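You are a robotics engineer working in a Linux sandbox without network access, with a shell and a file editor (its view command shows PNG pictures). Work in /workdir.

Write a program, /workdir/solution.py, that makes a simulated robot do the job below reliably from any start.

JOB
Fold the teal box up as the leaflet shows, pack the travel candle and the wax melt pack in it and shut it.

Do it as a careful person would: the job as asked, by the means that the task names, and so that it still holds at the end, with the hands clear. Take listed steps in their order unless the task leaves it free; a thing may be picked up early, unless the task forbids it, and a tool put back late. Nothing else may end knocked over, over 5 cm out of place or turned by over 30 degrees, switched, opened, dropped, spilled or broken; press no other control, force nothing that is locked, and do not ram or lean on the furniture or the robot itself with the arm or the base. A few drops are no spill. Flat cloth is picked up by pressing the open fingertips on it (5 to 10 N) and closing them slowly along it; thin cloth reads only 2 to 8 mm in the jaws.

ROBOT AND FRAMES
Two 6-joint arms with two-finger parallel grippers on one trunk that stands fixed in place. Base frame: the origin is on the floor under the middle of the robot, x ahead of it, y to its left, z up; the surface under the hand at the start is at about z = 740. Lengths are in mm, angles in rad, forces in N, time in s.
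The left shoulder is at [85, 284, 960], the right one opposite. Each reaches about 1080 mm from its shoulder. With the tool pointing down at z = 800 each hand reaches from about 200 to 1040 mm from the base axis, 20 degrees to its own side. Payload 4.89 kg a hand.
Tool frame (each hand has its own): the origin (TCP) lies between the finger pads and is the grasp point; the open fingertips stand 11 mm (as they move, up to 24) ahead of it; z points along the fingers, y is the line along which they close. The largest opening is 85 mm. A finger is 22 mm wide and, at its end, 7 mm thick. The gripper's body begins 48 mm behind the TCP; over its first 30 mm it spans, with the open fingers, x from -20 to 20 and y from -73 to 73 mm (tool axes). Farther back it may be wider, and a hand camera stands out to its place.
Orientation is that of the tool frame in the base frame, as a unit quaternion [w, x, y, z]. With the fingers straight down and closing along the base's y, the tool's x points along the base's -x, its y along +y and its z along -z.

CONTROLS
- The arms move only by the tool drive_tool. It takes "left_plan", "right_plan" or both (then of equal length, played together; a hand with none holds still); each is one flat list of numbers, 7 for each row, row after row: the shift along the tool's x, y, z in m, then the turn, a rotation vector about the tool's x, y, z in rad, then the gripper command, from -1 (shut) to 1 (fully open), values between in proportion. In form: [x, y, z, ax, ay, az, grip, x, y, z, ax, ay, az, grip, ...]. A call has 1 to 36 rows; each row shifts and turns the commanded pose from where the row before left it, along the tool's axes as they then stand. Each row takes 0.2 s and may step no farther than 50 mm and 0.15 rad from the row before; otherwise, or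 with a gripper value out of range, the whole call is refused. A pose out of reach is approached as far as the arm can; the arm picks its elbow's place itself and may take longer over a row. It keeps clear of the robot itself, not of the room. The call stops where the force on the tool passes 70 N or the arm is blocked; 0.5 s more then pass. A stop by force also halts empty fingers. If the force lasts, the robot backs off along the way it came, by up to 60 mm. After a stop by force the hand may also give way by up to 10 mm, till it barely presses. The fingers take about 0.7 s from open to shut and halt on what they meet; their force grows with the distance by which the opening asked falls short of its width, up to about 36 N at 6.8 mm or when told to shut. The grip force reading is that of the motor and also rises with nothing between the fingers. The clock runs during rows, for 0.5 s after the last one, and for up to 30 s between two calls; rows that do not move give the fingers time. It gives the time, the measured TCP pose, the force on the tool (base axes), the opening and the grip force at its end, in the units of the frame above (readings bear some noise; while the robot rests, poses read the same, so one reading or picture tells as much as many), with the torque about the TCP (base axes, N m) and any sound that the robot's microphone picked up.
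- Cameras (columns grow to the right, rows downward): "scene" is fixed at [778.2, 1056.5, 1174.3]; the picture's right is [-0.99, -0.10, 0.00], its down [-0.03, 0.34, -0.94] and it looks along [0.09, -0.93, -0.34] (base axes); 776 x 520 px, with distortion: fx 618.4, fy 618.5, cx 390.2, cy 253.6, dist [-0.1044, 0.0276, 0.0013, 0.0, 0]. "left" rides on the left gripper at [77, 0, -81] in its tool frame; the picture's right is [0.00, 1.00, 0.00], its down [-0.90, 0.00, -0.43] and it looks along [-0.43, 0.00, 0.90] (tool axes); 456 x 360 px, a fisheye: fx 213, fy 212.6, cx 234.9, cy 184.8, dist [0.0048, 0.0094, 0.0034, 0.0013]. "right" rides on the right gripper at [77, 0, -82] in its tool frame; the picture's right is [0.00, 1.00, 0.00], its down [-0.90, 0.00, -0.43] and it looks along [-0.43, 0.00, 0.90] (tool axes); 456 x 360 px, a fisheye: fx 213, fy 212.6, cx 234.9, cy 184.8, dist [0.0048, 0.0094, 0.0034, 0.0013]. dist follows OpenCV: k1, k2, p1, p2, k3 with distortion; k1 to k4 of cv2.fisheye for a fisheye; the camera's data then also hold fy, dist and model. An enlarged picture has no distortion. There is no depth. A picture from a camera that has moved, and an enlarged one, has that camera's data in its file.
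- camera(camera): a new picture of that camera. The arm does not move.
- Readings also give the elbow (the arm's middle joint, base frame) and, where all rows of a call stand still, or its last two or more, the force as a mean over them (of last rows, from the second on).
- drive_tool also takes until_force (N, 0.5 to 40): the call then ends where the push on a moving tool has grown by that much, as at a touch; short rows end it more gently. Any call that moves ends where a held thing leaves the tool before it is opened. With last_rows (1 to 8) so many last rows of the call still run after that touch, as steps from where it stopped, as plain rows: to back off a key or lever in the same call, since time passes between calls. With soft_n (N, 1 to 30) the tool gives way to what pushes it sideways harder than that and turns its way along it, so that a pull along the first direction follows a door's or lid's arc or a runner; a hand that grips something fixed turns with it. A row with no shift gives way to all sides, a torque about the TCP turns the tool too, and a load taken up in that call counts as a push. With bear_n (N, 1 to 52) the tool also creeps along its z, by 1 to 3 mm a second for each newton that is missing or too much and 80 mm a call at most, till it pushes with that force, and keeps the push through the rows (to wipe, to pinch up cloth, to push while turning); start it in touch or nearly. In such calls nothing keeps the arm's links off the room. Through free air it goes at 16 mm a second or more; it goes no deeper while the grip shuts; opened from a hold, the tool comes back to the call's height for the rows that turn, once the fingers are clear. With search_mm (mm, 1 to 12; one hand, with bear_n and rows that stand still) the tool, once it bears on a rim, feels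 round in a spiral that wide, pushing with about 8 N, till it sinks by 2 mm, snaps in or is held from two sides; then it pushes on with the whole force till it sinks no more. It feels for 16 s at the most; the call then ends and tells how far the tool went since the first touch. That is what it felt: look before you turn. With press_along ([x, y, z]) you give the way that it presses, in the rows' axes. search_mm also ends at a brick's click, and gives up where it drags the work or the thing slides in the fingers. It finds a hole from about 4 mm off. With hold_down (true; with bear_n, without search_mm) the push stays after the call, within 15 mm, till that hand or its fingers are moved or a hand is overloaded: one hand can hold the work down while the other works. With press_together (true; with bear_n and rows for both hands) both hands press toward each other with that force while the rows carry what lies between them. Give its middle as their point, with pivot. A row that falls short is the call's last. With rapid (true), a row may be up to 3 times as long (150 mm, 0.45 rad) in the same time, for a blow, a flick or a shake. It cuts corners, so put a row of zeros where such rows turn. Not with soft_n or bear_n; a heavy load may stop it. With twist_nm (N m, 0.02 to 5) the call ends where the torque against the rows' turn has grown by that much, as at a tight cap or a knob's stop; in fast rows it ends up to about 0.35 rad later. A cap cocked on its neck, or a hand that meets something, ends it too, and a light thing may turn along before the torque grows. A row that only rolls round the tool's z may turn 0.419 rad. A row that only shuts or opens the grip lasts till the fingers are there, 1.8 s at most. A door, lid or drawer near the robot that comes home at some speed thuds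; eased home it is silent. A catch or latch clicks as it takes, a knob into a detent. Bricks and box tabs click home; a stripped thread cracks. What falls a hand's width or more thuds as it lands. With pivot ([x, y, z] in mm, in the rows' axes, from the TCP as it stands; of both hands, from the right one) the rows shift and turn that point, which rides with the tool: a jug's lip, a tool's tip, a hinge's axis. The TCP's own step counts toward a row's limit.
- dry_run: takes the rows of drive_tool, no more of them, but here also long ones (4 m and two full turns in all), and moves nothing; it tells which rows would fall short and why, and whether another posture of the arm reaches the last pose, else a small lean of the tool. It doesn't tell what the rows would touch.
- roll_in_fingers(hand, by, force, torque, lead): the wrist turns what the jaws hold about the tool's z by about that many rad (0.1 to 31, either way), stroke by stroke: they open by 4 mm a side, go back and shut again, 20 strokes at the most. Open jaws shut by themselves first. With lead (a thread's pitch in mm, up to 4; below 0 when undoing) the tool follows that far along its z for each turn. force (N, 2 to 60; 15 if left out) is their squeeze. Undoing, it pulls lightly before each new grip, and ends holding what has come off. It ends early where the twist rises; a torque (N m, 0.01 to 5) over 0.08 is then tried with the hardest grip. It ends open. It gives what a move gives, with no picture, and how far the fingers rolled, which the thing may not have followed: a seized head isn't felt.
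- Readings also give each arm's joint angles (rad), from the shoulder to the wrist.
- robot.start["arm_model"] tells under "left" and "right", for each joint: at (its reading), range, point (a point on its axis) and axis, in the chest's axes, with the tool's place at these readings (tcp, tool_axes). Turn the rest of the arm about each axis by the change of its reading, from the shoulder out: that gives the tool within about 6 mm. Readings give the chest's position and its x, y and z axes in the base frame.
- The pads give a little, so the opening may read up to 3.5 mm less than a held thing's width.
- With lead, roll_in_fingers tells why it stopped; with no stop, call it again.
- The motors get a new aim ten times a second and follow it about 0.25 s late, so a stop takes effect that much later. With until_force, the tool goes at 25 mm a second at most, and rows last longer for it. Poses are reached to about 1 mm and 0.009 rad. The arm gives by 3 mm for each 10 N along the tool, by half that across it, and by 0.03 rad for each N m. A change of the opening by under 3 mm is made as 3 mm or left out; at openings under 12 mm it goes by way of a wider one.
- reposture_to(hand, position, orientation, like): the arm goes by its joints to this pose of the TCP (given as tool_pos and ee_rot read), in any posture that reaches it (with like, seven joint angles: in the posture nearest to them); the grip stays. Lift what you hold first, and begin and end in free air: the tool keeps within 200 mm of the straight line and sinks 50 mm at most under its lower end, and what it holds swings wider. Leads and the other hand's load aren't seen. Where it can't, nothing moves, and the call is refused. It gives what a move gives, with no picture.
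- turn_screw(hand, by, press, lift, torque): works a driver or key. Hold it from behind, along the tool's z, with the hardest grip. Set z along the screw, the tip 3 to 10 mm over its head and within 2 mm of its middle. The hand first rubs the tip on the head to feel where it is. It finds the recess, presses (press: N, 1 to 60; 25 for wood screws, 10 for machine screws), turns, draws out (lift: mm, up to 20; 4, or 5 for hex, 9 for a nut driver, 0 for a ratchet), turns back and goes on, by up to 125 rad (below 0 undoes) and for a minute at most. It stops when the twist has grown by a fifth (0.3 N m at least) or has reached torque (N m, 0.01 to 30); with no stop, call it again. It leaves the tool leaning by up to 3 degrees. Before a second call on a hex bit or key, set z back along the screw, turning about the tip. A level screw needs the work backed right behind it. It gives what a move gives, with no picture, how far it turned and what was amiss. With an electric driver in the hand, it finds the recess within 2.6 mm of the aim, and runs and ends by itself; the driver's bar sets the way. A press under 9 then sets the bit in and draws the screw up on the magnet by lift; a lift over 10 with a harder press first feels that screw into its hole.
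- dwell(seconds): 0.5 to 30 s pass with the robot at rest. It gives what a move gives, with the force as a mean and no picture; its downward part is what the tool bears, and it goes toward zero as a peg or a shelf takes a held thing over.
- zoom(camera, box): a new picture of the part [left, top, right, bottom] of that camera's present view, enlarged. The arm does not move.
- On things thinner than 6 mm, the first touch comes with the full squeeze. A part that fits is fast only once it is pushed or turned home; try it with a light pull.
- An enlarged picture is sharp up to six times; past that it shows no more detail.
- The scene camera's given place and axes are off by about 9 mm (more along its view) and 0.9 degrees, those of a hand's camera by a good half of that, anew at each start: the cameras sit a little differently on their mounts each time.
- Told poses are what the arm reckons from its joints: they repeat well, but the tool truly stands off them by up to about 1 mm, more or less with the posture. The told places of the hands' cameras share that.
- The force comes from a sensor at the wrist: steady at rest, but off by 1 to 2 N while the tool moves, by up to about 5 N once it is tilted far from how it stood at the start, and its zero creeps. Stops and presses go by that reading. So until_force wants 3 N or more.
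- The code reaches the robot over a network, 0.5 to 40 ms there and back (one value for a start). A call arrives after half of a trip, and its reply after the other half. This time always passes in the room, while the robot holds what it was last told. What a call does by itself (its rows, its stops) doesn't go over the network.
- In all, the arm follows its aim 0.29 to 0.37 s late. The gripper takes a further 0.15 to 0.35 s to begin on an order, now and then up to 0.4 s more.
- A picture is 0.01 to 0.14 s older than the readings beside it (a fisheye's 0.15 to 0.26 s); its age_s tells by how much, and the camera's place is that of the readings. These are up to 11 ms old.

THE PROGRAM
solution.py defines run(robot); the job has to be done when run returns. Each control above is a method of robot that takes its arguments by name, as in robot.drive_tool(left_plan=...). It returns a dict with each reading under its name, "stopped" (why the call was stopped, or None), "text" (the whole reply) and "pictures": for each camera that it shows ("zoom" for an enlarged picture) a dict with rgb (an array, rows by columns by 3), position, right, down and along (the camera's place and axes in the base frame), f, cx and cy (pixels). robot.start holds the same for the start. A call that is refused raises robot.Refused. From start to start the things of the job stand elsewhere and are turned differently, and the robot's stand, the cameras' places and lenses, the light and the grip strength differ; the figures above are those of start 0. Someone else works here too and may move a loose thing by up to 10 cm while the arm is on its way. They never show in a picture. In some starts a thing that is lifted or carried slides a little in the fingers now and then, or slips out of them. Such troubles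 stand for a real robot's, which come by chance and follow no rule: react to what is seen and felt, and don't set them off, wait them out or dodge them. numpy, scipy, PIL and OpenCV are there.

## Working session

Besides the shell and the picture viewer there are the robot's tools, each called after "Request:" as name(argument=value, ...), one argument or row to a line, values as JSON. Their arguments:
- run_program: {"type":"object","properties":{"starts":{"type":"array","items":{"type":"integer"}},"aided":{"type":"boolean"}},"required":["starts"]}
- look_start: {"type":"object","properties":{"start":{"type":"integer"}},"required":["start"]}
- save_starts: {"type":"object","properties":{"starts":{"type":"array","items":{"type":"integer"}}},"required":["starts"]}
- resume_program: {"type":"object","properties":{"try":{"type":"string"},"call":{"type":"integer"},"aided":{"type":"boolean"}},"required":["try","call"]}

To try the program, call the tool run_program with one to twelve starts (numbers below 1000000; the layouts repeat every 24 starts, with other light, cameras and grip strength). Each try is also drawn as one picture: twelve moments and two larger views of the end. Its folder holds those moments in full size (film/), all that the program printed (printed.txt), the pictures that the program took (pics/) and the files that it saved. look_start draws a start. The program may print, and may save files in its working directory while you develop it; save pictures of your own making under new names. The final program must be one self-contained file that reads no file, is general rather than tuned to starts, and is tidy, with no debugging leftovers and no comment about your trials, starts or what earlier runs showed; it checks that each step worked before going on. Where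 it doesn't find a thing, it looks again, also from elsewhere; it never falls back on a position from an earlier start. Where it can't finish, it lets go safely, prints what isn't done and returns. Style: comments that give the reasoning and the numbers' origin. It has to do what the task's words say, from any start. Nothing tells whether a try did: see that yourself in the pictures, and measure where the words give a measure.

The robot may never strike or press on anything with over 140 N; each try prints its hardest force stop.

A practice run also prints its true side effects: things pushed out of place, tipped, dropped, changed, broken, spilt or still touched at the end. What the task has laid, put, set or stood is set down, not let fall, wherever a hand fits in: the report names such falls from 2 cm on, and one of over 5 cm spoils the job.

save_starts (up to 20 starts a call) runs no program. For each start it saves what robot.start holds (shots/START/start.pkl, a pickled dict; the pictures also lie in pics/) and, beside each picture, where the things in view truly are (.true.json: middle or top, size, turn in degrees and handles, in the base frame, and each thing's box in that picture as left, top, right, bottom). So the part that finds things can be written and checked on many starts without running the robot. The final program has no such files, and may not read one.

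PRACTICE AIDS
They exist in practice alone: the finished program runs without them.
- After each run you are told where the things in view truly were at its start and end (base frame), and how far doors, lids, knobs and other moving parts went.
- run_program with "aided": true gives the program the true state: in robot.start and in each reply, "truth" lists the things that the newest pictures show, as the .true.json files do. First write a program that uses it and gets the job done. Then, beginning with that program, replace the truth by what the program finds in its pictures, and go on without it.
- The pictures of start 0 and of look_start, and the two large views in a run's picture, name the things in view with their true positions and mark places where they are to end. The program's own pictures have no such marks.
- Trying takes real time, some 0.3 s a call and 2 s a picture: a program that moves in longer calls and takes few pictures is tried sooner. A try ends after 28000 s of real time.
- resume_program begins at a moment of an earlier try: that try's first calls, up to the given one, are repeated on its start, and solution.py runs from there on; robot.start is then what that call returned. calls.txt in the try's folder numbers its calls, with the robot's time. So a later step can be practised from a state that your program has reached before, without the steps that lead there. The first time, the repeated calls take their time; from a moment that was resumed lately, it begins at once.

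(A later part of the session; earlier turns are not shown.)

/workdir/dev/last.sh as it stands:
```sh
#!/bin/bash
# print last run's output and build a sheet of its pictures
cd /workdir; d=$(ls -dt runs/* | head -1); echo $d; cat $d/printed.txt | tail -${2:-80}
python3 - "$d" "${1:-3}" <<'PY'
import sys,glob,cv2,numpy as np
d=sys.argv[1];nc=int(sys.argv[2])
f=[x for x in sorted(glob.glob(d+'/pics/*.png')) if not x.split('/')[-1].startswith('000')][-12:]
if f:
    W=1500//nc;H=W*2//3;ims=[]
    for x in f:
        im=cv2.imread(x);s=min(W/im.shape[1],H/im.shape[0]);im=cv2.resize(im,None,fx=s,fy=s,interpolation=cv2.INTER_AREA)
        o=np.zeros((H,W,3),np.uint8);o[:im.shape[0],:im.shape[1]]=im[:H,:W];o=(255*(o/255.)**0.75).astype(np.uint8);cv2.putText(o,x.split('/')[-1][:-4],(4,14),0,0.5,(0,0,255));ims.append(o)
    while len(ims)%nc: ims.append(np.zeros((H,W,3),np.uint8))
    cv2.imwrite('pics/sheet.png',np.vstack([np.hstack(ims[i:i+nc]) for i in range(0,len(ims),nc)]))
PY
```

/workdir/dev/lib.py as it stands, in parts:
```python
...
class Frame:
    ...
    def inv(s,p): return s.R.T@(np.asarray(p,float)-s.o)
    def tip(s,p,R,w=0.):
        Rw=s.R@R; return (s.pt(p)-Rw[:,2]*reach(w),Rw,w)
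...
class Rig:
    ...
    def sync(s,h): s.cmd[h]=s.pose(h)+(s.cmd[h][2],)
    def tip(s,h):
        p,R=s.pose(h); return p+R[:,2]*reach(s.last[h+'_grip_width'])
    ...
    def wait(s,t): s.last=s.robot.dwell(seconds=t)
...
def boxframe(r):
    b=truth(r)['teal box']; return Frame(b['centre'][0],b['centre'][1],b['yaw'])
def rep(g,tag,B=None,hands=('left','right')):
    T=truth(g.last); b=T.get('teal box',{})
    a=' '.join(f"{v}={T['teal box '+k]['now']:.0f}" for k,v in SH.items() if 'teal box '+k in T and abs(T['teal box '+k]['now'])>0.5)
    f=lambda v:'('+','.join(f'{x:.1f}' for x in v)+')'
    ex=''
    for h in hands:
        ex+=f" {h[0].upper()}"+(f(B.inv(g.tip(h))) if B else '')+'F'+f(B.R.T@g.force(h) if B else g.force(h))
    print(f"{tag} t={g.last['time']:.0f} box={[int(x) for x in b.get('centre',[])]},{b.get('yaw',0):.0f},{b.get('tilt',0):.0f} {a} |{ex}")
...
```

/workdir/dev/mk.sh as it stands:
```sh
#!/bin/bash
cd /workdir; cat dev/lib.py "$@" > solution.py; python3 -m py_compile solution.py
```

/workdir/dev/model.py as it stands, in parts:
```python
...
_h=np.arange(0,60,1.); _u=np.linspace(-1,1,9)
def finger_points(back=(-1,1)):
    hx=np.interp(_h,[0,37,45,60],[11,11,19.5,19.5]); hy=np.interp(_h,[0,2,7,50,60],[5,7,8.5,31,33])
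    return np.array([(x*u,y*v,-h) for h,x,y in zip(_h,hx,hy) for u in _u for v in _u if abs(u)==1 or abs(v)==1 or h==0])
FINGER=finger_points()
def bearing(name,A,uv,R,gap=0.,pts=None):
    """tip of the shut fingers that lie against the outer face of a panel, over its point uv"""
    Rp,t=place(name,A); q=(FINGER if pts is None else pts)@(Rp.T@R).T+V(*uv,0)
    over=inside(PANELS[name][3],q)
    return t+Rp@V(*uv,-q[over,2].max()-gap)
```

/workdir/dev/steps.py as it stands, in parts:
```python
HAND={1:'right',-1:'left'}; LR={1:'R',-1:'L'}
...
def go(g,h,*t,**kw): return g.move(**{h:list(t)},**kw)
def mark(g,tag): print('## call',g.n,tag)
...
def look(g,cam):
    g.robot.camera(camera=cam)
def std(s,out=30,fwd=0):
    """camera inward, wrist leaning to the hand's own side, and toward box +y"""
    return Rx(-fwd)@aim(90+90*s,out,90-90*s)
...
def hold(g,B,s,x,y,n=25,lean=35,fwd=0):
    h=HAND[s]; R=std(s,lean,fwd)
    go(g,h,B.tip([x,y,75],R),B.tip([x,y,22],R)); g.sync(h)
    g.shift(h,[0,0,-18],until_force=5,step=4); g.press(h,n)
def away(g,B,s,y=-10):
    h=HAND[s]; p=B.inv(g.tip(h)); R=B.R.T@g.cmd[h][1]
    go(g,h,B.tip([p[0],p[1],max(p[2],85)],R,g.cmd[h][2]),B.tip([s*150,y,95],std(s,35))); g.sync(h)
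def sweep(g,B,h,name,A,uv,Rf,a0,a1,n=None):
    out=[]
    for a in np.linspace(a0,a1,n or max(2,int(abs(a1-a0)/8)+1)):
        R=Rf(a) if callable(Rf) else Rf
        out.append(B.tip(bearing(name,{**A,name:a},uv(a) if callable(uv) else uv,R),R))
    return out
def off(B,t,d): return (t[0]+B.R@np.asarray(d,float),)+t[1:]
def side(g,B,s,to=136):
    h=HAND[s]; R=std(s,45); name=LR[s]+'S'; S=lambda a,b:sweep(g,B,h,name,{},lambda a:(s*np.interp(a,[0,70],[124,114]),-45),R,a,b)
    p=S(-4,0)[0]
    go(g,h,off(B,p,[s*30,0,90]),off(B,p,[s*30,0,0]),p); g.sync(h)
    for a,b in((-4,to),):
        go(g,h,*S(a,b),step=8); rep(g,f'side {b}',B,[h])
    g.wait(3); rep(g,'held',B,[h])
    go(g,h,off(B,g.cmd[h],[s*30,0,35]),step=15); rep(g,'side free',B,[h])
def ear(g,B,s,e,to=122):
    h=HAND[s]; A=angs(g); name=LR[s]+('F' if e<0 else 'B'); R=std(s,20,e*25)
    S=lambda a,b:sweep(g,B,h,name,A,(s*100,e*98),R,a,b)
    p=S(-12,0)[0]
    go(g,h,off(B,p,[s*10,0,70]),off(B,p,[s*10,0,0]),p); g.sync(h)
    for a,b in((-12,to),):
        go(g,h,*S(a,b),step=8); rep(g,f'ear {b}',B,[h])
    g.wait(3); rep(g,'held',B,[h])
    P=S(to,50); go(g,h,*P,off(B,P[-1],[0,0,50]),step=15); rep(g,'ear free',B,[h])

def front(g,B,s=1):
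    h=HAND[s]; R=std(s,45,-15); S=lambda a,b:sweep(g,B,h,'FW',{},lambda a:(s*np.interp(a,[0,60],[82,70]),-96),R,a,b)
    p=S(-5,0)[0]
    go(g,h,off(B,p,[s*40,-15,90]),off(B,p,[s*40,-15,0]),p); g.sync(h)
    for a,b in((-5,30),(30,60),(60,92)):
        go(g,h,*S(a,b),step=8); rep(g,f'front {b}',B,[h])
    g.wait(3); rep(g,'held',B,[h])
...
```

Request:
resume_program(
  try="023_start15",
  call=58,
  aided=true,
)

```text
start 15: the program crashed; ended at 165 s after 22 calls; force stops 1, the hardest at 74 N; side effects: gift post is still touched; gift post inner is still touched; picture: runs/024_start15/film.png
truly, at the start (base frame, mm): teal box middle [735.0, -130.0, 741.0], turned -105.0 degrees; travel candle middle [817.0, 123.0, 754.0], turned 78.0 degrees; teal box inside top [737.0, -131.0, 743.0], turned -105.0 degrees; wax melt pack middle [739.0, -315.0, 751.0], turned -130.0 degrees; teal box right side middle [709.0, -229.0, 741.0], turned to 0.0 degrees (shut 90.0, open 0.0); teal box right front ear middle [625.0, -207.0, 741.0], turned to -0.0 degrees (shut 90.0, open 0.0); teal box right back ear middle [790.0, -250.0, 741.0], turned to 0.0 degrees (shut 90.0, open 0.0); teal box front wall middle [653.0, -109.0, 741.0], turned to -0.0 degrees (shut 90.0, open 0.0); teal box wall top middle [630.0, -103.0, 741.0], turned to -0.0 degrees (shut 90.0, open 0.0); teal box right lid wing middle [873.0, -262.0, 741.0], turned to 0.0 degrees (shut 90.0, open 0.0); teal box inner wall middle [607.0, -97.0, 741.0], turned to 0.0 degrees (shut 90.0, open 0.0); teal box back wall middle [817.0, -152.0, 741.0], turned to -0.0 degrees (shut 90.0, open 0.0); teal box lid middle [894.0, -173.0, 741.0], turned to -0.0 degrees (shut 90.0, open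 0.0); teal box left front ear middle [678.0, -10.0, 741.0], turned to -0.0 degrees (shut 90.0, open 0.0); teal box left side middle [761.0, -32.0, 741.0], turned to 0.0 degrees (shut 90.0, open 0.0); teal box left back ear middle [842.0, -54.0, 741.0], turned to 0.0 degrees (shut 90.0, open 0.0)
truly, at the end (base frame, mm): teal box middle [539.0, 0.0, 743.0], turned -91.0 degrees; travel candle middle [817.0, 123.0, 754.0], turned 78.0 degrees; teal box inside top [541.0, 0.0, 744.0], turned -91.0 degrees; wax melt pack middle [739.0, -315.0, 751.0], turned -130.0 degrees; teal box right front ear middle [486.0, -64.0, 762.0], turned to 114.3 degrees (shut 90.0, open 0.0); teal box inner wall middle [496.0, 0.0, 785.0], turned to 71.1 degrees (shut 90.0, open 0.0); teal box back wall middle [624.0, -1.0, 753.0], turned to -0.4 degrees (shut 90.0, open 0.0); teal box wall top middle [476.0, 1.0, 779.0], turned to 12.6 degrees (shut 90.0, open 0.0); teal box right side middle [536.0, -87.0, 762.0], turned to 74.4 degrees (shut 90.0, open 0.0); teal box left side middle [538.0, 87.0, 763.0], turned to 74.4 degrees (shut 90.0, open 0.0); teal box front wall middle [475.0, 1.0, 755.0], turned to 96.1 degrees (shut 90.0, open 0.0); teal box left front ear middle [487.0, 65.0, 762.0], turned to 114.2 degrees (shut 90.0, open 0.0); teal box left back ear middle [621.0, 86.0, 773.0], turned to 0.0 degrees (shut 90.0, open 0.0); teal box right back ear middle [619.0, -88.0, 773.0], turned to 0.0 degrees (shut 90.0, open 0.0); teal box lid middle [702.0, -2.0, 763.0], turned to 0.1 degrees (shut 90.0, open 0.0); teal box left lid wing middle [706.0, 90.0, 763.0], turned to 0.0 degrees (shut 90.0, open 0.0)
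truly, parts that move: teal box right side turns from 90 (shut) to 0 (open) degrees: 0 at the start, 0 to 74.4 on the way, 74.4 at the end; teal box right front ear turns from 90 (shut) to 0 (open) degrees: -0 at the start, -0 to 114.9 on the way, 114.3 at the end; teal box right back ear turns from 90 (shut) to 0 (open) degrees: 0 at the start, 0 to 0 on the way, 0 at the end; teal box front wall turns from 90 (shut) to 0 (open) degrees: -0 at the start, -0 to 97.2 on the way, 96.1 at the end; teal box wall top turns from 90 (shut) to 0 (open) degrees: -0 at the start, -0 to 13.5 on the way, 12.6 at the end; teal box right lid wing turns from 90 (shut) to 0 (open) degrees: 0 at the start, 0 to 0 on the way, 0 at the end; teal box inner wall turns from 90 (shut) to 0 (open) degrees: 0 at the start, -0.7 to 78 on the way, 71.1 at the end; teal box back wall turns from 90 (shut) to 0 (open) degrees: -0 at the start, -0.4 to -0 on the way, -0.4 at the end
pinched t=136 box=[538, 0, 741],-91,0 LS=68 RS=68 LF=88 RF=88 FW=88 WT=1 IW=-1 | R(35.0,-65.2,68.2)F(-1.4,-1.4,3.0)
2.8
creased t=138 box=[538, 0, 742],-91,2 LS=68 RS=68 LF=70 RF=73 FW=45 WT=11 IW=77 | R(35.2,-84.1,47.3)F(-0.6,2.0,21.0)
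upright t=144 box=[539, 0, 741],-91,0 LS=67 RS=67 LF=88 RF=88 FW=87 WT=3 IW=46 | R(34.8,-50.9,62.3)F(-0.7,-1.9,3.9)
let go t=152 box=[539, 0, 741],-91,0 LS=67 RS=67 LF=70 RF=70 FW=50 WT=2 IW=43 | R(34.8,-62.9,104.7)F(-1.9,1.0,2.5)
## call 12 creased
up t=155 box=[539, 0, 741],-91,0 LS=67 RS=67 LF=74 RF=74 FW=57 WT=2 IW=48 | R(34.9,-88.5,72.6)F(-2.0,-1.3,4.2)
roll 70 57 t=157 box=[539, 0, 741],-91,0 LS=67 RS=67 LF=83 RF=83 FW=75 WT=2 IW=48 | R(35.3,-65.1,76.8)F(-1.6,-1.0,3.2)
roll 84 60 t=158 box=[539, 0, 741],-91,0 LS=67 RS=67 LF=91 RF=91 FW=88 WT=4 IW=51 | R(35.4,-44.6,74.5)F(-1.9,-1.4,5.2)
roll 86 80 t=160 box=[539, 0, 741],-91,0 LS=70 RS=69 LF=104 RF=105 FW=95 WT=5 IW=61 | R(35.4,-32.8,65.3)F(0.6,-0.3,8.8)
roll 86 100 t=161 box=[539, 0, 741],-91,0 LS=71 RS=71 LF=110 RF=110 FW=97 WT=10 IW=62 | R(35.2,-28.8,61.7)F(0.1,-4.9,27.2)
roll 86 120 t=162 box=[539, 0, 741],-91,0 LS=72 RS=72 LF=113 RF=113 FW=97 WT=12 IW=65 | R(35.2,-26.6,58.3)F(-0.1,-6.9,49.0)
roll 86 140 t=164 box=[540, 0, 742],-91,4 LS=74 RS=74 LF=115 RF=115 FW=97 WT=14 IW=68 | R(35.4,-29.4,54.3)F(1.2,-11.8,69.2)
STOP stopped in row 3 (right hand): the force on the tool passed its limit at 74 N (the readings are from after the stop); the commanded pose is now the measured one
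Traceback (most recent call last):
  File "solution.py", line 220, in run
    go(g,h,P(fw,a),step=5); rep(g,f'roll {fw} {a}',B,[h])
    ~~^^^^^^^^^^^^^^^^^^^^
  File "solution.py", line 141, in go
    def go(g,h,*t,**kw): return g.move(**{h:list(t)},**kw)
                                ~~~~~~^^^^^^^^^^^^^^^^^^^^
  File "solution.py", line 70, in move
    if not ('until_force' in kw and 'as was asked' in (s.last['stopped'] or '')): raise RuntimeError('move failed')
                                                                                  ^^^^^^^^^^^^^^^^^^^^^^^^^^^^^^^^^
RuntimeError: move failed
```

```bash
cd /workdir
python3 - <<'E'
s=open('dev/steps.py').read()
a=s.index('def side('); b=s.index('def ear(')
s=s[:a]+'''def side(g,B,s,to=172):
    h=HAND[s]; R=std(s,45); name=LR[s]+'S'; S=lambda a,b:sweep(g,B,h,name,{},lambda a:(s*np.interp(a,[0,70],[124,114]),np.interp(a,[60,120],[-45,5])),R,a,b)
    p=S(-4,0)[0]
    go(g,h,off(B,p,[s*30,0,90]),off(B,p,[s*30,0,0]),p); g.sync(h)
    for a,b in((-4,135),(135,148),(148,160),(160,to)):
        go(g,h,*S(a,b),step=8 if a<100 else 2); rep(g,f'side {b}',B,[h])
    g.wait(5); rep(g,'held',B,[h]); look(g,HAND[-s])
    P=S(to,75); go(g,h,*P,off(B,P[-1],[s*10,0,35]),step=15); rep(g,'side free',B,[h])
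'''+s[b:]
s=s.replace("p=S(-12,0)[0]","a0=A[name]-14; p=S(a0,0)[0]").replace("for a,b in((-12,to),):","for a,b in((a0,to),):")
open('dev/steps.py','w').write(s)
E
cat > dev/e7.py <<'E'
def run(robot):
    g=Rig(robot); B=boxframe(g.last)
    for s in(1,-1):
        away(g,B,s); hold(g,B,-s,-s*10,25); side(g,B,s); away(g,B,s)
        ear(g,B,s,-1,128); look(g,HAND[-s]); away(g,B,s); away(g,B,-s); B=boxframe(g.last); mark(g,'side')
    h='right'
    hold(g,B,-1,-5,12,30,28,28); front(g,B); mark(g,'front'); B=boxframe(g.last);R=std(1,35,-15)
    def P(a,fw=88): return B.tip(bearing('IW',{'FW':fw,'WT':a/2,'IW':a/2},(35,-143),R),R)
    go(g,h,off(B,g.cmd[h],[0,-15,0]),off(B,P(0),[0,-20,0]),P(0),step=15); rep(g,'up',B,[h])
    for a in range(20,181,20):
        R=std(1,35,np.interp(a,[30,150],[-15,10]))
        go(g,h,P(a-10),P(a),step=8); rep(g,f'roll {a}',B,[h])
        if a in(60,120,180): look(g,'left')
    g.wait(3); rep(g,'held',B,[h])
    go(g,h,off(B,g.cmd[h],[0,20,0]),off(B,g.cmd[h],[0,20,70])); rep(g,'free',B,[h]); look(g,'left')
E
dev/mk.sh dev/model.py dev/steps.py dev/e7.py
```

```text
(no output)
```

Request:
resume_program(
  try="019_start15",
  call=18,
  aided=true,
)

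```text
start 15: the program ran to its end; ended at 172 s after 64 calls; force stops 0; side effects: gift post is still touched; picture: runs/025_start15/film.png
truly, at the start (base frame, mm): teal box middle [735.0, -130.0, 741.0], turned -105.0 degrees; travel candle middle [817.0, 123.0, 754.0], turned 78.0 degrees; teal box inside top [737.0, -131.0, 743.0], turned -105.0 degrees; wax melt pack middle [739.0, -315.0, 751.0], turned -130.0 degrees; teal box right side middle [709.0, -229.0, 741.0], turned to 0.0 degrees (shut 90.0, open 0.0); teal box right front ear middle [625.0, -207.0, 741.0], turned to -0.0 degrees (shut 90.0, open 0.0); teal box right back ear middle [790.0, -250.0, 741.0], turned to 0.0 degrees (shut 90.0, open 0.0); teal box front wall middle [653.0, -109.0, 741.0], turned to -0.0 degrees (shut 90.0, open 0.0); teal box wall top middle [630.0, -103.0, 741.0], turned to -0.0 degrees (shut 90.0, open 0.0); teal box right lid wing middle [873.0, -262.0, 741.0], turned to 0.0 degrees (shut 90.0, open 0.0); teal box inner wall middle [607.0, -97.0, 741.0], turned to 0.0 degrees (shut 90.0, open 0.0); teal box back wall middle [817.0, -152.0, 741.0], turned to -0.0 degrees (shut 90.0, open 0.0); teal box lid middle [894.0, -173.0, 741.0], turned to -0.0 degrees (shut 90.0, open 0.0); teal box left front ear middle [678.0, -10.0, 741.0], turned to -0.0 degrees (shut 90.0, open 0.0); teal box left side middle [761.0, -32.0, 741.0], turned to 0.0 degrees (shut 90.0, open 0.0); teal box left back ear middle [842.0, -54.0, 741.0], turned to 0.0 degrees (shut 90.0, open 0.0)
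truly, at the end (base frame, mm): teal box middle [541.0, 1.0, 741.0], turned -91.0 degrees; travel candle middle [817.0, 123.0, 754.0], turned 78.0 degrees; teal box inside top [543.0, 1.0, 743.0], turned -91.0 degrees; wax melt pack middle [739.0, -315.0, 751.0], turned -130.0 degrees; teal box back wall middle [626.0, -1.0, 741.0], turned to -0.0 degrees (shut 90.0, open 0.0); teal box left side middle [542.0, 84.0, 762.0], turned to 85.7 degrees (shut 90.0, open 0.0); teal box right side middle [540.0, -82.0, 762.0], turned to 85.7 degrees (shut 90.0, open 0.0); teal box right front ear middle [477.0, -56.0, 764.0], turned to 83.6 degrees (shut 90.0, open 0.0); teal box inner wall middle [464.0, 2.0, 794.0], turned to 59.1 degrees (shut 90.0, open 0.0); teal box left front ear middle [479.0, 59.0, 764.0], turned to 83.6 degrees (shut 90.0, open 0.0); teal box left back ear middle [622.0, 96.0, 761.0], turned to -37.3 degrees (shut 90.0, open 0.0); teal box front wall middle [464.0, 2.0, 758.0], turned to 51.7 degrees (shut 90.0, open 0.0); teal box wall top middle [451.0, 2.0, 777.0], turned to 24.3 degrees (shut 90.0, open 0.0); teal box right back ear middle [619.0, -98.0, 761.0], turned to -37.2 degrees (shut 90.0, open 0.0); teal box lid middle [705.0, -2.0, 742.0], turned to -0.0 degrees (shut 90.0, open 0.0); teal box left lid wing middle [709.0, 90.0, 742.0], turned to 0.0 degrees (shut 90.0, open 0.0)
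truly, parts that move: teal box right side turns from 90 (shut) to 0 (open) degrees: 0 at the start, 0 to 158.1 on the way, 85.7 at the end; teal box right front ear turns from 90 (shut) to 0 (open) degrees: -0 at the start, -70.5 to 116 on the way, 83.6 at the end; teal box right back ear turns from 90 (shut) to 0 (open) degrees: 0 at the start, -70.5 to 0 on the way, -37.2 at the end; teal box front wall turns from 90 (shut) to 0 (open) degrees: -0 at the start, -1.1 to 92.2 on the way, 51.7 at the end; teal box wall top turns from 90 (shut) to 0 (open) degrees: -0 at the start, -0 to 53.4 on the way, 24.3 at the end; teal box right lid wing turns from 90 (shut) to 0 (open) degrees: 0 at the start, 0 to 0 on the way, 0 at the end; teal box inner wall turns from 90 (shut) to 0 (open) degrees: 0 at the start, 0 to 105.1 on the way, 59.1 at the end; teal box back wall turns from 90 (shut) to 0 (open) degrees: -0 at the start, -0.1 to -0 on the way, -0 at the end
 LB=-37 RB=-38 FW=-1 | L(-111.1,-32.2,64.8)F(0.7,-0.4,-3.2)
ear 128 t=125 box=[539, 0, 741],-90,0 LS=92 RS=88 LF=116 RF=65 LB=-37 RB=-38 FW=-1 | L(-39.9,-53.8,18.5)F(-0.0,-0.8,-0.7)
held t=129 box=[539, 0, 741],-90,0 LS=91 RS=88 LF=116 RF=65 LB=-37 RB=-38 FW=-1 | L(-39.9,-53.8,18.5)F(-0.1,-0.8,-0.8)
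ear free t=132 box=[539, 0, 741],-90,0 LS=88 RS=88 LF=66 RF=65 LB=-37 RB=-38 FW=-1 | L(-59.7,-94.1,69.5)F(0.2,-0.0,-1.1)
## call 40 side
front 30 t=146 box=[539, 0, 741],-90,0 LS=86 RS=86 LF=66 RF=66 LB=-37 RB=-38 FW=16 | R(77.0,-104.4,-8.1)F(1.9,3.3,-1.0)
front 60 t=148 box=[540, 1, 741],-91,0 LS=81 RS=80 LF=82 RF=82 LB=-38 RB=-37 FW=58 | R(70.2,-96.0,19.3)F(-1.1,-1.8,1.0)
front 92 t=150 box=[541, 1, 741],-91,0 LS=81 RS=80 LF=90 RF=90 LB=-37 RB=-37 FW=91 | R(70.4,-75.6,32.8)F(0.5,-4.1,0.7)
held t=154 box=[541, 1, 741],-91,0 LS=81 RS=80 LF=90 RF=90 LB=-37 RB=-37 FW=91 | R(70.2,-74.6,33.2)F(0.2,-3.4,1.3)
## call 48 front
up t=157 box=[541, 1, 741],-91,0 LS=81 RS=80 LF=88 RF=88 LB=-37 RB=-37 FW=84 WT=4 IW=3 | R(35.3,-79.8,79.4)F(-1.4,-1.0,3.8)
roll 20 t=158 box=[541, 1, 741],-91,0 LS=81 RS=80 LF=91 RF=91 LB=-37 RB=-37 FW=91 WT=7 IW=6 | R(34.9,-64.6,81.1)F(-2.1,-1.3,2.3)
roll 40 t=159 box=[541, 1, 741],-91,0 LS=81 RS=80 LF=100 RF=99 LB=-37 RB=-37 FW=92 WT=16 IW=12 | R(35.0,-52.4,79.1)F(-1.9,-2.5,4.6)
roll 60 t=160 box=[541, 1, 741],-91,0 LS=81 RS=80 LF=102 RF=102 LB=-37 RB=-37 FW=92 WT=34 IW=12 | R(35.2,-41.6,73.1)F(-2.4,-3.9,4.7)
roll 80 t=161 box=[541, 1, 741],-91,0 LS=81 RS=80 LF=102 RF=102 LB=-37 RB=-37 FW=92 WT=53 IW=12 | R(34.9,-33.0,63.8)F(-1.6,-2.4,6.2)
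roll 100 t=162 box=[541, 1, 741],-91,0 LS=81 RS=81 LF=101 RF=101 LB=-37 RB=-37 FW=92 WT=49 IW=40 | R(35.0,-27.8,53.8)F(-2.4,-3.1,10.0)
roll 120 t=164 box=[541, 1, 741],-91,0 LS=81 RS=81 LF=96 RF=96 LB=-37 RB=-37 FW=91 WT=35 IW=74 | R(35.1,-26.4,44.0)F(-1.7,-1.3,14.8)
roll 140 t=165 box=[541, 1, 741],-91,0 LS=83 RS=83 LF=94 RF=94 LB=-37 RB=-37 FW=91 WT=40 IW=88 | R(35.2,-28.2,33.6)F(-1.3,2.1,15.7)
roll 160 t=166 box=[541, 1, 741],-91,0 LS=84 RS=84 LF=91 RF=91 LB=-37 RB=-37 FW=90 WT=41 IW=99 | R(35.2,-32.6,27.7)F(-1.8,7.0,23.2)
roll 180 t=167 box=[541, 1, 741],-91,0 LS=85 RS=85 LF=89 RF=89 LB=-37 RB=-37 FW=88 WT=46 IW=104 | R(35.5,-30.7,16.7)F(-1.1,4.2,12.4)
held t=170 box=[541, 1, 741],-91,0 LS=86 RS=86 LF=89 RF=89 LB=-37 RB=-37 FW=89 WT=49 IW=105 | R(35.4,-32.2,14.6)F(-0.7,2.5,8.2)
free t=172 box=[541, 1, 741],-91,0 LS=86 RS=86 LF=84 RF=84 LB=-37 RB=-37 FW=52 WT=24 IW=59 | R(35.5,-14.1,82.2)F(-1.5,1.1,4.2)
```

```bash
cd /workdir; dev/last.sh 3 80 | head -24
```

```text
runs/025_start15
side 135 t=50 box=[536, 0, 741],-90,0 RS=134 | R(59.8,4.9,26.6)F(-1.0,-0.2,7.4)
side 148 t=51 box=[536, 0, 741],-90,0 RS=137 RF=-5 RB=-5 | R(58.2,5.0,25.4)F(3.9,-0.3,13.1)
side 160 t=53 box=[536, 0, 741],-90,0 RS=142 RF=-16 RB=-16 | R(56.5,5.2,23.5)F(7.2,-3.1,18.2)
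side 172 t=54 box=[536, 0, 741],-90,0 RS=148 RF=-31 RB=-31 | R(54.7,5.4,21.6)F(11.3,-4.5,25.1)
held t=60 box=[537, 0, 741],-90,0 RS=158 RF=-70 RB=-70 | R(52.4,5.9,18.6)F(6.4,-1.5,17.5)
side free t=64 box=[537, 0, 741],-90,0 RS=93 RF=-38 RB=-38 | R(110.2,-32.2,65.4)F(-2.0,0.4,4.8)
ear 128 t=74 box=[537, 0, 741],-90,0 RS=92 RF=116 RB=-38 FW=-1 | R(39.5,-53.3,18.4)F(-0.8,-0.3,2.7)
held t=77 box=[537, 0, 741],-90,0 RS=92 RF=116 RB=-38 FW=-1 | R(39.6,-53.3,18.3)F(-0.8,-0.2,2.6)
ear free t=81 box=[537, 0, 741],-90,0 RS=88 RF=65 RB=-38 FW=-1 | R(59.2,-92.6,69.4)F(-1.2,-0.6,2.0)
## call 20 side
side 135 t=100 box=[538, 0, 741],-90,0 LS=133 RS=88 RF=65 RB=-38 FW=-1 | L(-60.0,5.5,26.3)F(-0.9,-1.1,0.6)
side 148 t=102 box=[538, 0, 741],-90,0 LS=137 RS=88 LF=-4 RF=65 LB=-4 RB=-38 FW=-1 | L(-58.4,5.6,25.0)F(-5.8,-0.9,5.7)
side 160 t=103 box=[538, 0, 741],-90,0 LS=142 RS=88 LF=-16 RF=65 LB=-16 RB=-38 FW=-1 | L(-56.9,5.7,23.5)F(-9.0,-3.6,11.9)
side 172 t=105 box=[538, 0, 741],-90,0 LS=148 RS=88 LF=-30 RF=65 LB=-30 RB=-38 FW=-1 | L(-55.2,5.8,21.6)F(-11.9,-3.8,18.9)
held t=110 box=[538, -1, 741],-90,0 LS=158 RS=88 LF=-70 RF=65 LB=-70 RB=-38 FW=-1 | L(-53.0,6.0,18.5)F(-7.0,-2.2,11.6)
side free t=114 box=[538, 0, 741],-90,0 LS=92 RS=88 LF=-37 RF=65 LB=-37 RB=-38 FW=-1 | L(-111.1,-32.2,64.8)F(0.7,-0.4,-3.2)
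ear 128 t=125 box=[539, 0, 741],-90,0 LS=92 RS=88 LF=116 RF=65 LB=-37 RB=-38 FW=-1 | L(-39.9,-53.8,18.5)F(-0.0,-0.8,-0.7)
held t=129 box=[539, 0, 741],-90,0 LS=91 RS=88 LF=116 RF=65 LB=-37 RB=-38 FW=-1 | L(-39.9,-53.8,18.5)F(-0.1,-0.8,-0.8)
ear free t=132 box=[539, 0, 741],-90,0 LS=88 RS=88 LF=66 RF=65 LB=-37 RB=-38 FW=-1 | L(-59.7,-94.1,69.5)F(0.2,-0.0,-1.1)
## call 40 side
front 30 t=146 box=[539, 0, 741],-90,0 LS=86 RS=86 LF=66 RF=66 LB=-37 RB=-38 FW=16 | R(77.0,-104.4,-8.1)F(1.9,3.3,-1.0)
front 60 t=148 box=[540, 1, 741],-91,0 LS=81 RS=80 LF=82 RF=82 LB=-38 RB=-37 FW=58 | R(70.2,-96.0,19.3)F(-1.1,-1.8,1.0)
front 92 t=150 box=[541, 1, 741],-91,0 LS=81 RS=80 LF=90 RF=90 LB=-37 RB=-37 FW=91 | R(70.4,-75.6,32.8)F(0.5,-4.1,0.7)
```

```bash
cd /workdir
python3 - <<'E'
s=open('dev/model.py').read()
a=s.index('def finger_points'); b=s.index('def bearing')
s=s[:a]+'''def finger_points(sign=0,w=0):
    hx=np.interp(_h,[0,37,45,60],[11,11,19.5,19.5]); hy=np.interp(_h,[0,2,7,14,37,45,60],[5.5,7.5,9,15,17,30,42])
    Y=(lambda y,v:sign*(w/2+y*(v+1)/2)) if sign else (lambda y,v:y*v)
    return np.array([(x*u,Y(y,v),-h) for h,x,y in zip(_h,hx,hy) for u in _u for v in _u if abs(u)==1 or abs(v)==1 or h==0])
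FINGER=finger_points()
'''+s[b:]
open('dev/model.py','w').write(s)
E
cat > dev/e7.py <<'E'
def run(robot):
    g=Rig(robot); B=boxframe(g.last); h='right'; W=45; pts=finger_points(1,W)
    def P(a,fw=90):
        R=std(1,15,np.interp(a,[20,120],[-15,0]))
        return B.tip(bearing('IW',{'FW':fw,'WT':a*.42,'IW':a*.58},(25,np.interp(a,[60,170],[-143,-136])),R,pts=pts*[1,1,1]-[0,W/2,0])-R[:,1]*W/2,R,W)
    go(g,h,off(B,g.cmd[h],[0,-45,-10]),off(B,P(0),[40,-60,-45]),off(B,P(0),[0,-50,-30]),P(0),step=15); rep(g,'up',B,[h])
    for a in (60,100,130,150,170):
        go(g,h,P(a-20),P(a-10),P(a),step=8); rep(g,f'roll {a}',B,[h])
    look(g,'left'); R=std(1,15); z=B.inv(g.tip(h))[2]
    for w in (25,14):
        go(g,h,B.tip([25,-53-w/2 if w>20 else -61,z],R,w),step=3,hold=4); rep(g,f'w {w}',B,[h]); print(g.last[h+'_grip_width'],g.last[h+'_finger_force'],g.last.get('sound'))
    go(g,h,B.tip([25,-60.6,z],R,9),step=3,hold=6); rep(g,f'shut',B,[h]); print(g.last[h+'_grip_width'],g.last[h+'_finger_force'],[k for k in g.last]); mark(g,'pinched')
    go(g,h,B.tip([25,-60.6,z-8],R,9),step=2,hold=3); rep(g,f'down',B,[h]); print(g.last['text'][:200]);look(g,'left')
    go(g,h,B.tip([25,-60.6,z],R,30),step=3,hold=6); rep(g,f'open',B,[h])
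    go(g,h,B.tip([25,-60.6,z+70],R,40)); rep(g,'free',B,[h]); look(g,'left')
E
dev/mk.sh dev/model.py dev/steps.py dev/e7.py
```

```text
(no output)
```

Request:
resume_program(
  try="025_start15",
  call=66,
  aided=true,
)

```text
start 15: the program ran to its end; ended at 177 s after 15 calls; force stops 0; side effects: gift post is still touched; picture: runs/026_start15/film.png
truly, at the start (base frame, mm): teal box middle [735.0, -130.0, 741.0], turned -105.0 degrees; travel candle middle [817.0, 123.0, 754.0], turned 78.0 degrees; teal box inside top [737.0, -131.0, 743.0], turned -105.0 degrees; wax melt pack middle [739.0, -315.0, 751.0], turned -130.0 degrees; teal box right side middle [709.0, -229.0, 741.0], turned to 0.0 degrees (shut 90.0, open 0.0); teal box right front ear middle [625.0, -207.0, 741.0], turned to -0.0 degrees (shut 90.0, open 0.0); teal box right back ear middle [790.0, -250.0, 741.0], turned to 0.0 degrees (shut 90.0, open 0.0); teal box front wall middle [653.0, -109.0, 741.0], turned to -0.0 degrees (shut 90.0, open 0.0); teal box wall top middle [630.0, -103.0, 741.0], turned to -0.0 degrees (shut 90.0, open 0.0); teal box right lid wing middle [873.0, -262.0, 741.0], turned to 0.0 degrees (shut 90.0, open 0.0); teal box inner wall middle [607.0, -97.0, 741.0], turned to 0.0 degrees (shut 90.0, open 0.0); teal box back wall middle [817.0, -152.0, 741.0], turned to -0.0 degrees (shut 90.0, open 0.0); teal box lid middle [894.0, -173.0, 741.0], turned to -0.0 degrees (shut 90.0, open 0.0); teal box left front ear middle [678.0, -10.0, 741.0], turned to -0.0 degrees (shut 90.0, open 0.0); teal box left side middle [761.0, -32.0, 741.0], turned to 0.0 degrees (shut 90.0, open 0.0); teal box left back ear middle [842.0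, -54.0, 741.0], turned to 0.0 degrees (shut 90.0, open 0.0)
truly, at the end (base frame, mm): teal box middle [540.0, 1.0, 741.0], turned -92.0 degrees; travel candle middle [817.0, 123.0, 754.0], turned 78.0 degrees; teal box inside top [542.0, 1.0, 743.0], turned -92.0 degrees; wax melt pack middle [739.0, -315.0, 751.0], turned -130.0 degrees; teal box back wall middle [625.0, -3.0, 741.0], turned to -0.0 degrees (shut 90.0, open 0.0); teal box left side middle [543.0, 82.0, 762.0], turned to 89.9 degrees (shut 90.0, open 0.0); teal box inner wall middle [469.0, 3.0, 792.0], turned to 36.1 degrees (shut 90.0, open 0.0); teal box wall top middle [451.0, 4.0, 777.0], turned to 55.9 degrees (shut 90.0, open 0.0); teal box left front ear middle [480.0, 59.0, 762.0], turned to 86.9 degrees (shut 90.0, open 0.0); teal box left back ear middle [623.0, 93.0, 762.0], turned to -37.3 degrees (shut 90.0, open 0.0); teal box right front ear middle [476.0, -53.0, 762.0], turned to 86.9 degrees (shut 90.0, open 0.0); teal box right side middle [537.0, -81.0, 762.0], turned to 89.9 degrees (shut 90.0, open 0.0); teal box front wall middle [463.0, 4.0, 758.0], turned to 51.5 degrees (shut 90.0, open 0.0); teal box right back ear middle [615.0, -98.0, 762.0], turned to -37.0 degrees (shut 90.0, open 0.0); teal box lid middle [704.0, -6.0, 742.0], turned to -0.0 degrees (shut 90.0, open 0.0); teal box left lid wing middle [710.0, 86.0, 742.0], turned to 0.0 degrees (shut 90.0, open 0.0)
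truly, parts that move: teal box right side turns from 90 (shut) to 0 (open) degrees: 0 at the start, 0 to 158.1 on the way, 89.9 at the end; teal box right front ear turns from 90 (shut) to 0 (open) degrees: -0 at the start, -70.5 to 116 on the way, 86.9 at the end; teal box right back ear turns from 90 (shut) to 0 (open) degrees: 0 at the start, -70.5 to 0 on the way, -37 at the end; teal box front wall turns from 90 (shut) to 0 (open) degrees: -0 at the start, -1.1 to 91.3 on the way, 51.5 at the end; teal box wall top turns from 90 (shut) to 0 (open) degrees: -0 at the start, -0 to 98.6 on the way, 55.9 at the end; teal box right lid wing turns from 90 (shut) to 0 (open) degrees: 0 at the start, 0 to 0 on the way, 0 at the end; teal box inner wall turns from 90 (shut) to 0 (open) degrees: 0 at the start, 0 to 66.3 on the way, 36.1 at the end; teal box back wall turns from 90 (shut) to 0 (open) degrees: -0 at the start, -0 to -0 on the way, -0 at the end
up t=157 box=[541, 1, 741],-91,0 LS=81 RS=80 LF=89 RF=89 LB=-37 RB=-37 FW=86 WT=4 IW=3 | R(24.9,-97.2,75.1)F(-0.4,-1.3,0.5)
roll 60 t=159 box=[541, 1, 741],-91,0 LS=81 RS=80 LF=94 RF=94 LB=-37 RB=-37 FW=91 WT=30 IW=13 | R(24.8,-58.6,68.2)F(-1.4,-1.7,5.0)
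roll 100 t=161 box=[541, 1, 741],-91,0 LS=84 RS=84 LF=100 RF=100 LB=-37 RB=-37 FW=91 WT=67 IW=13 | R(25.1,-50.9,48.8)F(-0.3,0.3,6.6)
roll 130 t=162 box=[541, 1, 741],-91,0 LS=90 RS=90 LF=90 RF=90 LB=-37 RB=-37 FW=91 WT=98 IW=13 | R(25.4,-56.2,35.5)F(-0.2,0.8,8.4)
roll 150 t=163 box=[541, 1, 741],-91,0 LS=90 RS=90 LF=90 RF=90 LB=-37 RB=-37 FW=91 WT=99 IW=31 | R(25.7,-62.5,29.7)F(1.5,1.2,9.6)
roll 170 t=165 box=[541, 1, 741],-91,0 LS=90 RS=90 LF=90 RF=90 LB=-37 RB=-37 FW=90 WT=98 IW=56 | R(25.6,-69.8,23.8)F(0.1,6.0,3.6)
w 25 t=167 box=[539, 1, 741],-92,0 LS=90 RS=90 LF=89 RF=89 LB=-37 RB=-37 FW=88 WT=97 IW=55 | R(24.8,-61.9,25.6)F(-0.3,5.1,2.2)
25.2 2.5 None
w 14 t=169 box=[539, 1, 741],-92,0 LS=90 RS=90 LF=90 RF=90 LB=-37 RB=-37 FW=88 WT=97 IW=61 | R(24.7,-59.3,25.1)F(-1.5,1.1,3.3)
17.2 11.0 None
shut t=171 box=[540, 1, 741],-92,0 LS=90 RS=90 LF=90 RF=90 LB=-37 RB=-37 FW=88 WT=94 IW=65 | R(24.8,-59.4,25.2)F(-1.0,0.2,3.9)
16.8 34.4 ['stopped', 'text', 'time', 'left_tool_pos', 'left_ee_rot', 'left_ft_force', 'left_mean force', 'left_still pressing with', 'left_ft_torque', 'left_grip_width', 'left_finger_force', 'left_joint angles', 'left_elbow', 'right_tool_pos', 'right_ee_rot', 'right_ft_force', 'right_mean force', 'right_ft_torque', 'right_grip_width', 'right_finger_force', 'right_joint angles', 'right_elbow', "right joints allow a turn about the tool's z of", 'chest position', 'chest axes', 'truth', 'pictures']
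## call 10 pinched
down t=173 box=[540, 1, 741],-92,0 LS=90 RS=90 LF=90 RF=90 LB=-37 RB=-37 FW=89 WT=93 IW=66 | R(24.6,-59.2,25.0)F(1.8,-6.7,23.8)
time: 173.4
left_tool_pos: [563.1, 16.6, 766.1]
left_ee_rot: [0.335, 0.707, -0.623, -0.002]
left_ft_force: [-2.7, 1.3, 29.3]
left_mean force: [-2.81, 1.43, 29.53]
left_still pressing with: 30
left_ft_
open t=176 box=[540, 1, 741],-92,0 LS=90 RS=90 LF=89 RF=89 LB=-37 RB=-37 FW=87 WT=89 IW=55 | R(25.3,-59.0,24.5)F(-0.5,3.5,2.3)
free t=177 box=[540, 1, 741],-92,0 LS=90 RS=90 LF=87 RF=87 LB=-37 RB=-37 FW=52 WT=56 IW=36 | R(24.9,-59.9,94.2)F(-0.2,0.2,2.2)
```

```bash
cd /workdir; cat > dev/e7.py <<'E'
def run(robot):
    g=Rig(robot); B=boxframe(g.last); h='right'; W=45; pts=finger_points(1,W)
    def P(a,fw=90):
        R=std(1,10,np.interp(a,[20,120],[-15,0])); wt=min(a*.6,85)
        return B.tip(bearing('IW',{'FW':fw,'WT':wt,'IW':a-wt},(20,np.interp(a,[60,150],[-143,-143])),R,pts=pts*[1,1,1]-[0,W/2,0])-R[:,1]*W/2,R,W)
    def S(): print('   ',g.last[h+'_grip_width'],g.last[h+'_finger_force'],[(k,v) for k,v in g.last.items() if 'sound' in k or 'hear' in k or 'micro' in k])
    go(g,h,off(B,g.cmd[h],[0,-45,-10]),off(B,P(0),[40,-60,-45]),off(B,P(0),[0,-50,-30]),P(0),step=15); rep(g,'up',B,[h])
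    for a in (60,100,130,150):
        go(g,h,P(a-20),P(a-10),P(a),step=8); rep(g,f'roll {a}',B,[h])
    R=std(1,10); mark(g,'rolled')
    for yi,z,w in ((-43,12,24),(-48,14,19),(-52,16,15),(-56,18,5)):
        go(g,h,B.tip([20,yi-max(w,9)/2,z],R,w),step=2,hold=3); rep(g,f'w {w}',B,[h]); S()
    mark(g,'pinched')
    go(g,h,B.tip([20,-60.6,12],R,5),step=2,hold=3); rep(g,f'down',B,[h]); S();look(g,'left')
    go(g,h,B.tip([20,-60.6,14],R,30),step=3,hold=6); rep(g,f'open',B,[h]); S()
    go(g,h,B.tip([20,-60.6,90],R,40)); rep(g,'free',B,[h]); look(g,'left')
E
dev/mk.sh dev/model.py dev/steps.py dev/e7.py
```

```text
(no output)
```

Request:
resume_program(
  try="025_start15",
  call=66,
  aided=true,
)

```text
start 15: the program ran to its end; ended at 178 s after 14 calls; force stops 0; side effects: gift post is still touched; picture: runs/027_start15/film.png
truly, at the start (base frame, mm): teal box middle [735.0, -130.0, 741.0], turned -105.0 degrees; travel candle middle [817.0, 123.0, 754.0], turned 78.0 degrees; teal box inside top [737.0, -131.0, 743.0], turned -105.0 degrees; wax melt pack middle [739.0, -315.0, 751.0], turned -130.0 degrees; teal box right side middle [709.0, -229.0, 741.0], turned to 0.0 degrees (shut 90.0, open 0.0); teal box right front ear middle [625.0, -207.0, 741.0], turned to -0.0 degrees (shut 90.0, open 0.0); teal box right back ear middle [790.0, -250.0, 741.0], turned to 0.0 degrees (shut 90.0, open 0.0); teal box front wall middle [653.0, -109.0, 741.0], turned to -0.0 degrees (shut 90.0, open 0.0); teal box wall top middle [630.0, -103.0, 741.0], turned to -0.0 degrees (shut 90.0, open 0.0); teal box right lid wing middle [873.0, -262.0, 741.0], turned to 0.0 degrees (shut 90.0, open 0.0); teal box inner wall middle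 [607.0, -97.0, 741.0], turned to 0.0 degrees (shut 90.0, open 0.0); teal box back wall middle [817.0, -152.0, 741.0], turned to -0.0 degrees (shut 90.0, open 0.0); teal box lid middle [894.0, -173.0, 741.0], turned to -0.0 degrees (shut 90.0, open 0.0); teal box left front ear middle [678.0, -10.0, 741.0], turned to -0.0 degrees (shut 90.0, open 0.0); teal box left side middle [761.0, -32.0, 741.0], turned to 0.0 degrees (shut 90.0, open 0.0); teal box left back ear middle [842.0, -54.0, 741.0], turned to 0.0 degrees (shut 90.0, open 0.0)
truly, at the end (base frame, mm): teal box middle [542.0, 1.0, 741.0], turned -92.0 degrees; travel candle middle [817.0, 123.0, 754.0], turned 78.0 degrees; teal box inside top [544.0, 1.0, 743.0], turned -92.0 degrees; wax melt pack middle [739.0, -315.0, 751.0], turned -130.0 degrees; teal box left side middle [545.0, 83.0, 762.0], turned to 90.4 degrees (shut 90.0, open 0.0); teal box back wall middle [627.0, -2.0, 742.0], turned to 0.0 degrees (shut 90.0, open 0.0); teal box wall top middle [481.0, 4.0, 783.0], turned to 76.2 degrees (shut 90.0, open 0.0); teal box inner wall middle [485.0, 4.0, 764.0], turned to 102.5 degrees (shut 90.0, open 0.0); teal box front wall middle [478.0, 4.0, 762.0], turned to 89.5 degrees (shut 90.0, open 0.0); teal box right front ear middle [479.0, -52.0, 762.0], turned to 89.5 degrees (shut 90.0, open 0.0); teal box left back ear middle [625.0, 93.0, 762.0], turned to -37.3 degrees (shut 90.0, open 0.0); teal box right side middle [538.0, -80.0, 762.0], turned to 90.4 degrees (shut 90.0, open 0.0); teal box right back ear middle [617.0, -97.0, 762.0], turned to -36.1 degrees (shut 90.0, open 0.0); teal box lid middle [706.0, -6.0, 742.0], turned to -0.0 degrees (shut 90.0, open 0.0); teal box left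 lid wing middle [712.0, 86.0, 742.0], turned to 0.0 degrees (shut 90.0, open 0.0); teal box right lid wing middle [705.0, -98.0, 742.0], turned to 0.0 degrees (shut 90.0, open 0.0)
truly, parts that move: teal box right side turns from 90 (shut) to 0 (open) degrees: 0 at the start, 0 to 90.5 on the way, 90.4 at the end; teal box right front ear turns from 90 (shut) to 0 (open) degrees: -0 at the start, -0 to 100.3 on the way, 89.5 at the end; teal box right back ear turns from 90 (shut) to 0 (open) degrees: 0 at the start, -37.1 to 0 on the way, -36.1 at the end; teal box front wall turns from 90 (shut) to 0 (open) degrees: -0 at the start, -0 to 91.3 on the way, 89.5 at the end; teal box wall top turns from 90 (shut) to 0 (open) degrees: -0 at the start, -0 to 98.7 on the way, 76.2 at the end; teal box right lid wing turns from 90 (shut) to 0 (open) degrees: 0 at the start, 0 to 0 on the way, 0 at the end; teal box inner wall turns from 90 (shut) to 0 (open) degrees: 0 at the start, 0 to 110.1 on the way, 102.5 at the end; teal box back wall turns from 90 (shut) to 0 (open) degrees: -0 at the start, -0 to -0 on the way, 0 at the end
up t=158 box=[540, 2, 741],-93,0 LS=81 RS=80 LF=89 RF=89 LB=-37 RB=-36 FW=88 WT=4 IW=4 | R(20.5,-95.4,74.5)F(-1.3,-1.5,1.6)
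roll 60 t=160 box=[540, 2, 741],-93,0 LS=81 RS=80 LF=95 RF=95 LB=-37 RB=-36 FW=91 WT=33 IW=13 | R(20.4,-56.5,66.0)F(-0.7,-2.9,3.0)
roll 100 t=162 box=[540, 2, 741],-93,0 LS=84 RS=84 LF=100 RF=100 LB=-37 RB=-36 FW=91 WT=68 IW=16 | R(20.2,-46.4,45.3)F(-0.0,0.7,6.4)
roll 130 t=163 box=[540, 2, 741],-93,0 LS=90 RS=90 LF=92 RF=92 LB=-37 RB=-36 FW=91 WT=98 IW=17 | R(20.6,-51.1,29.0)F(0.7,0.7,8.0)
roll 150 t=164 box=[540, 2, 741],-93,0 LS=90 RS=90 LF=90 RF=90 LB=-37 RB=-36 FW=91 WT=99 IW=41 | R(20.4,-58.0,20.7)F(-0.8,1.0,7.4)
## call 5 rolled
w 24 t=167 box=[540, 2, 741],-93,0 LS=90 RS=90 LF=90 RF=90 LB=-37 RB=-36 FW=90 WT=98 IW=52 | R(20.0,-53.8,14.4)F(-0.8,-3.8,9.0)
    25.6 4.0 []
w 19 t=168 box=[541, 2, 741],-93,0 LS=90 RS=90 LF=90 RF=90 LB=-37 RB=-36 FW=90 WT=97 IW=59 | R(20.0,-55.6,14.2)F(-0.8,-1.8,2.9)
    22.4 12.7 []
w 15 t=170 box=[541, 2, 741],-93,0 LS=90 RS=90 LF=90 RF=90 LB=-37 RB=-36 FW=89 WT=90 IW=71 | R(20.1,-57.0,14.6)F(0.0,1.1,-4.0)
    20.0 21.7 []
w 5 t=172 box=[542, 1, 741],-93,0 LS=90 RS=90 LF=90 RF=90 LB=-37 RB=-36 FW=90 WT=70 IW=110 | R(20.5,-60.3,15.6)F(2.5,-4.2,-4.6)
    9.6 27.9 []
## call 9 pinched
down t=175 box=[542, 1, 741],-92,0 LS=90 RS=90 LF=90 RF=90 LB=-37 RB=-36 FW=90 WT=70 IW=110 | R(20.5,-59.9,15.6)F(4.3,-8.2,10.3)
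    9.6 27.9 []
open t=177 box=[542, 1, 741],-92,0 LS=90 RS=90 LF=90 RF=90 LB=-37 RB=-36 FW=90 WT=76 IW=103 | R(20.3,-58.3,13.6)F(-0.2,-0.2,1.6)
    30.4 0.1 []
free t=178 box=[542, 1, 741],-92,0 LS=90 RS=90 LF=90 RF=90 LB=-37 RB=-36 FW=90 WT=76 IW=102 | R(20.3,-59.0,89.3)F(-0.6,-0.0,1.0)
```

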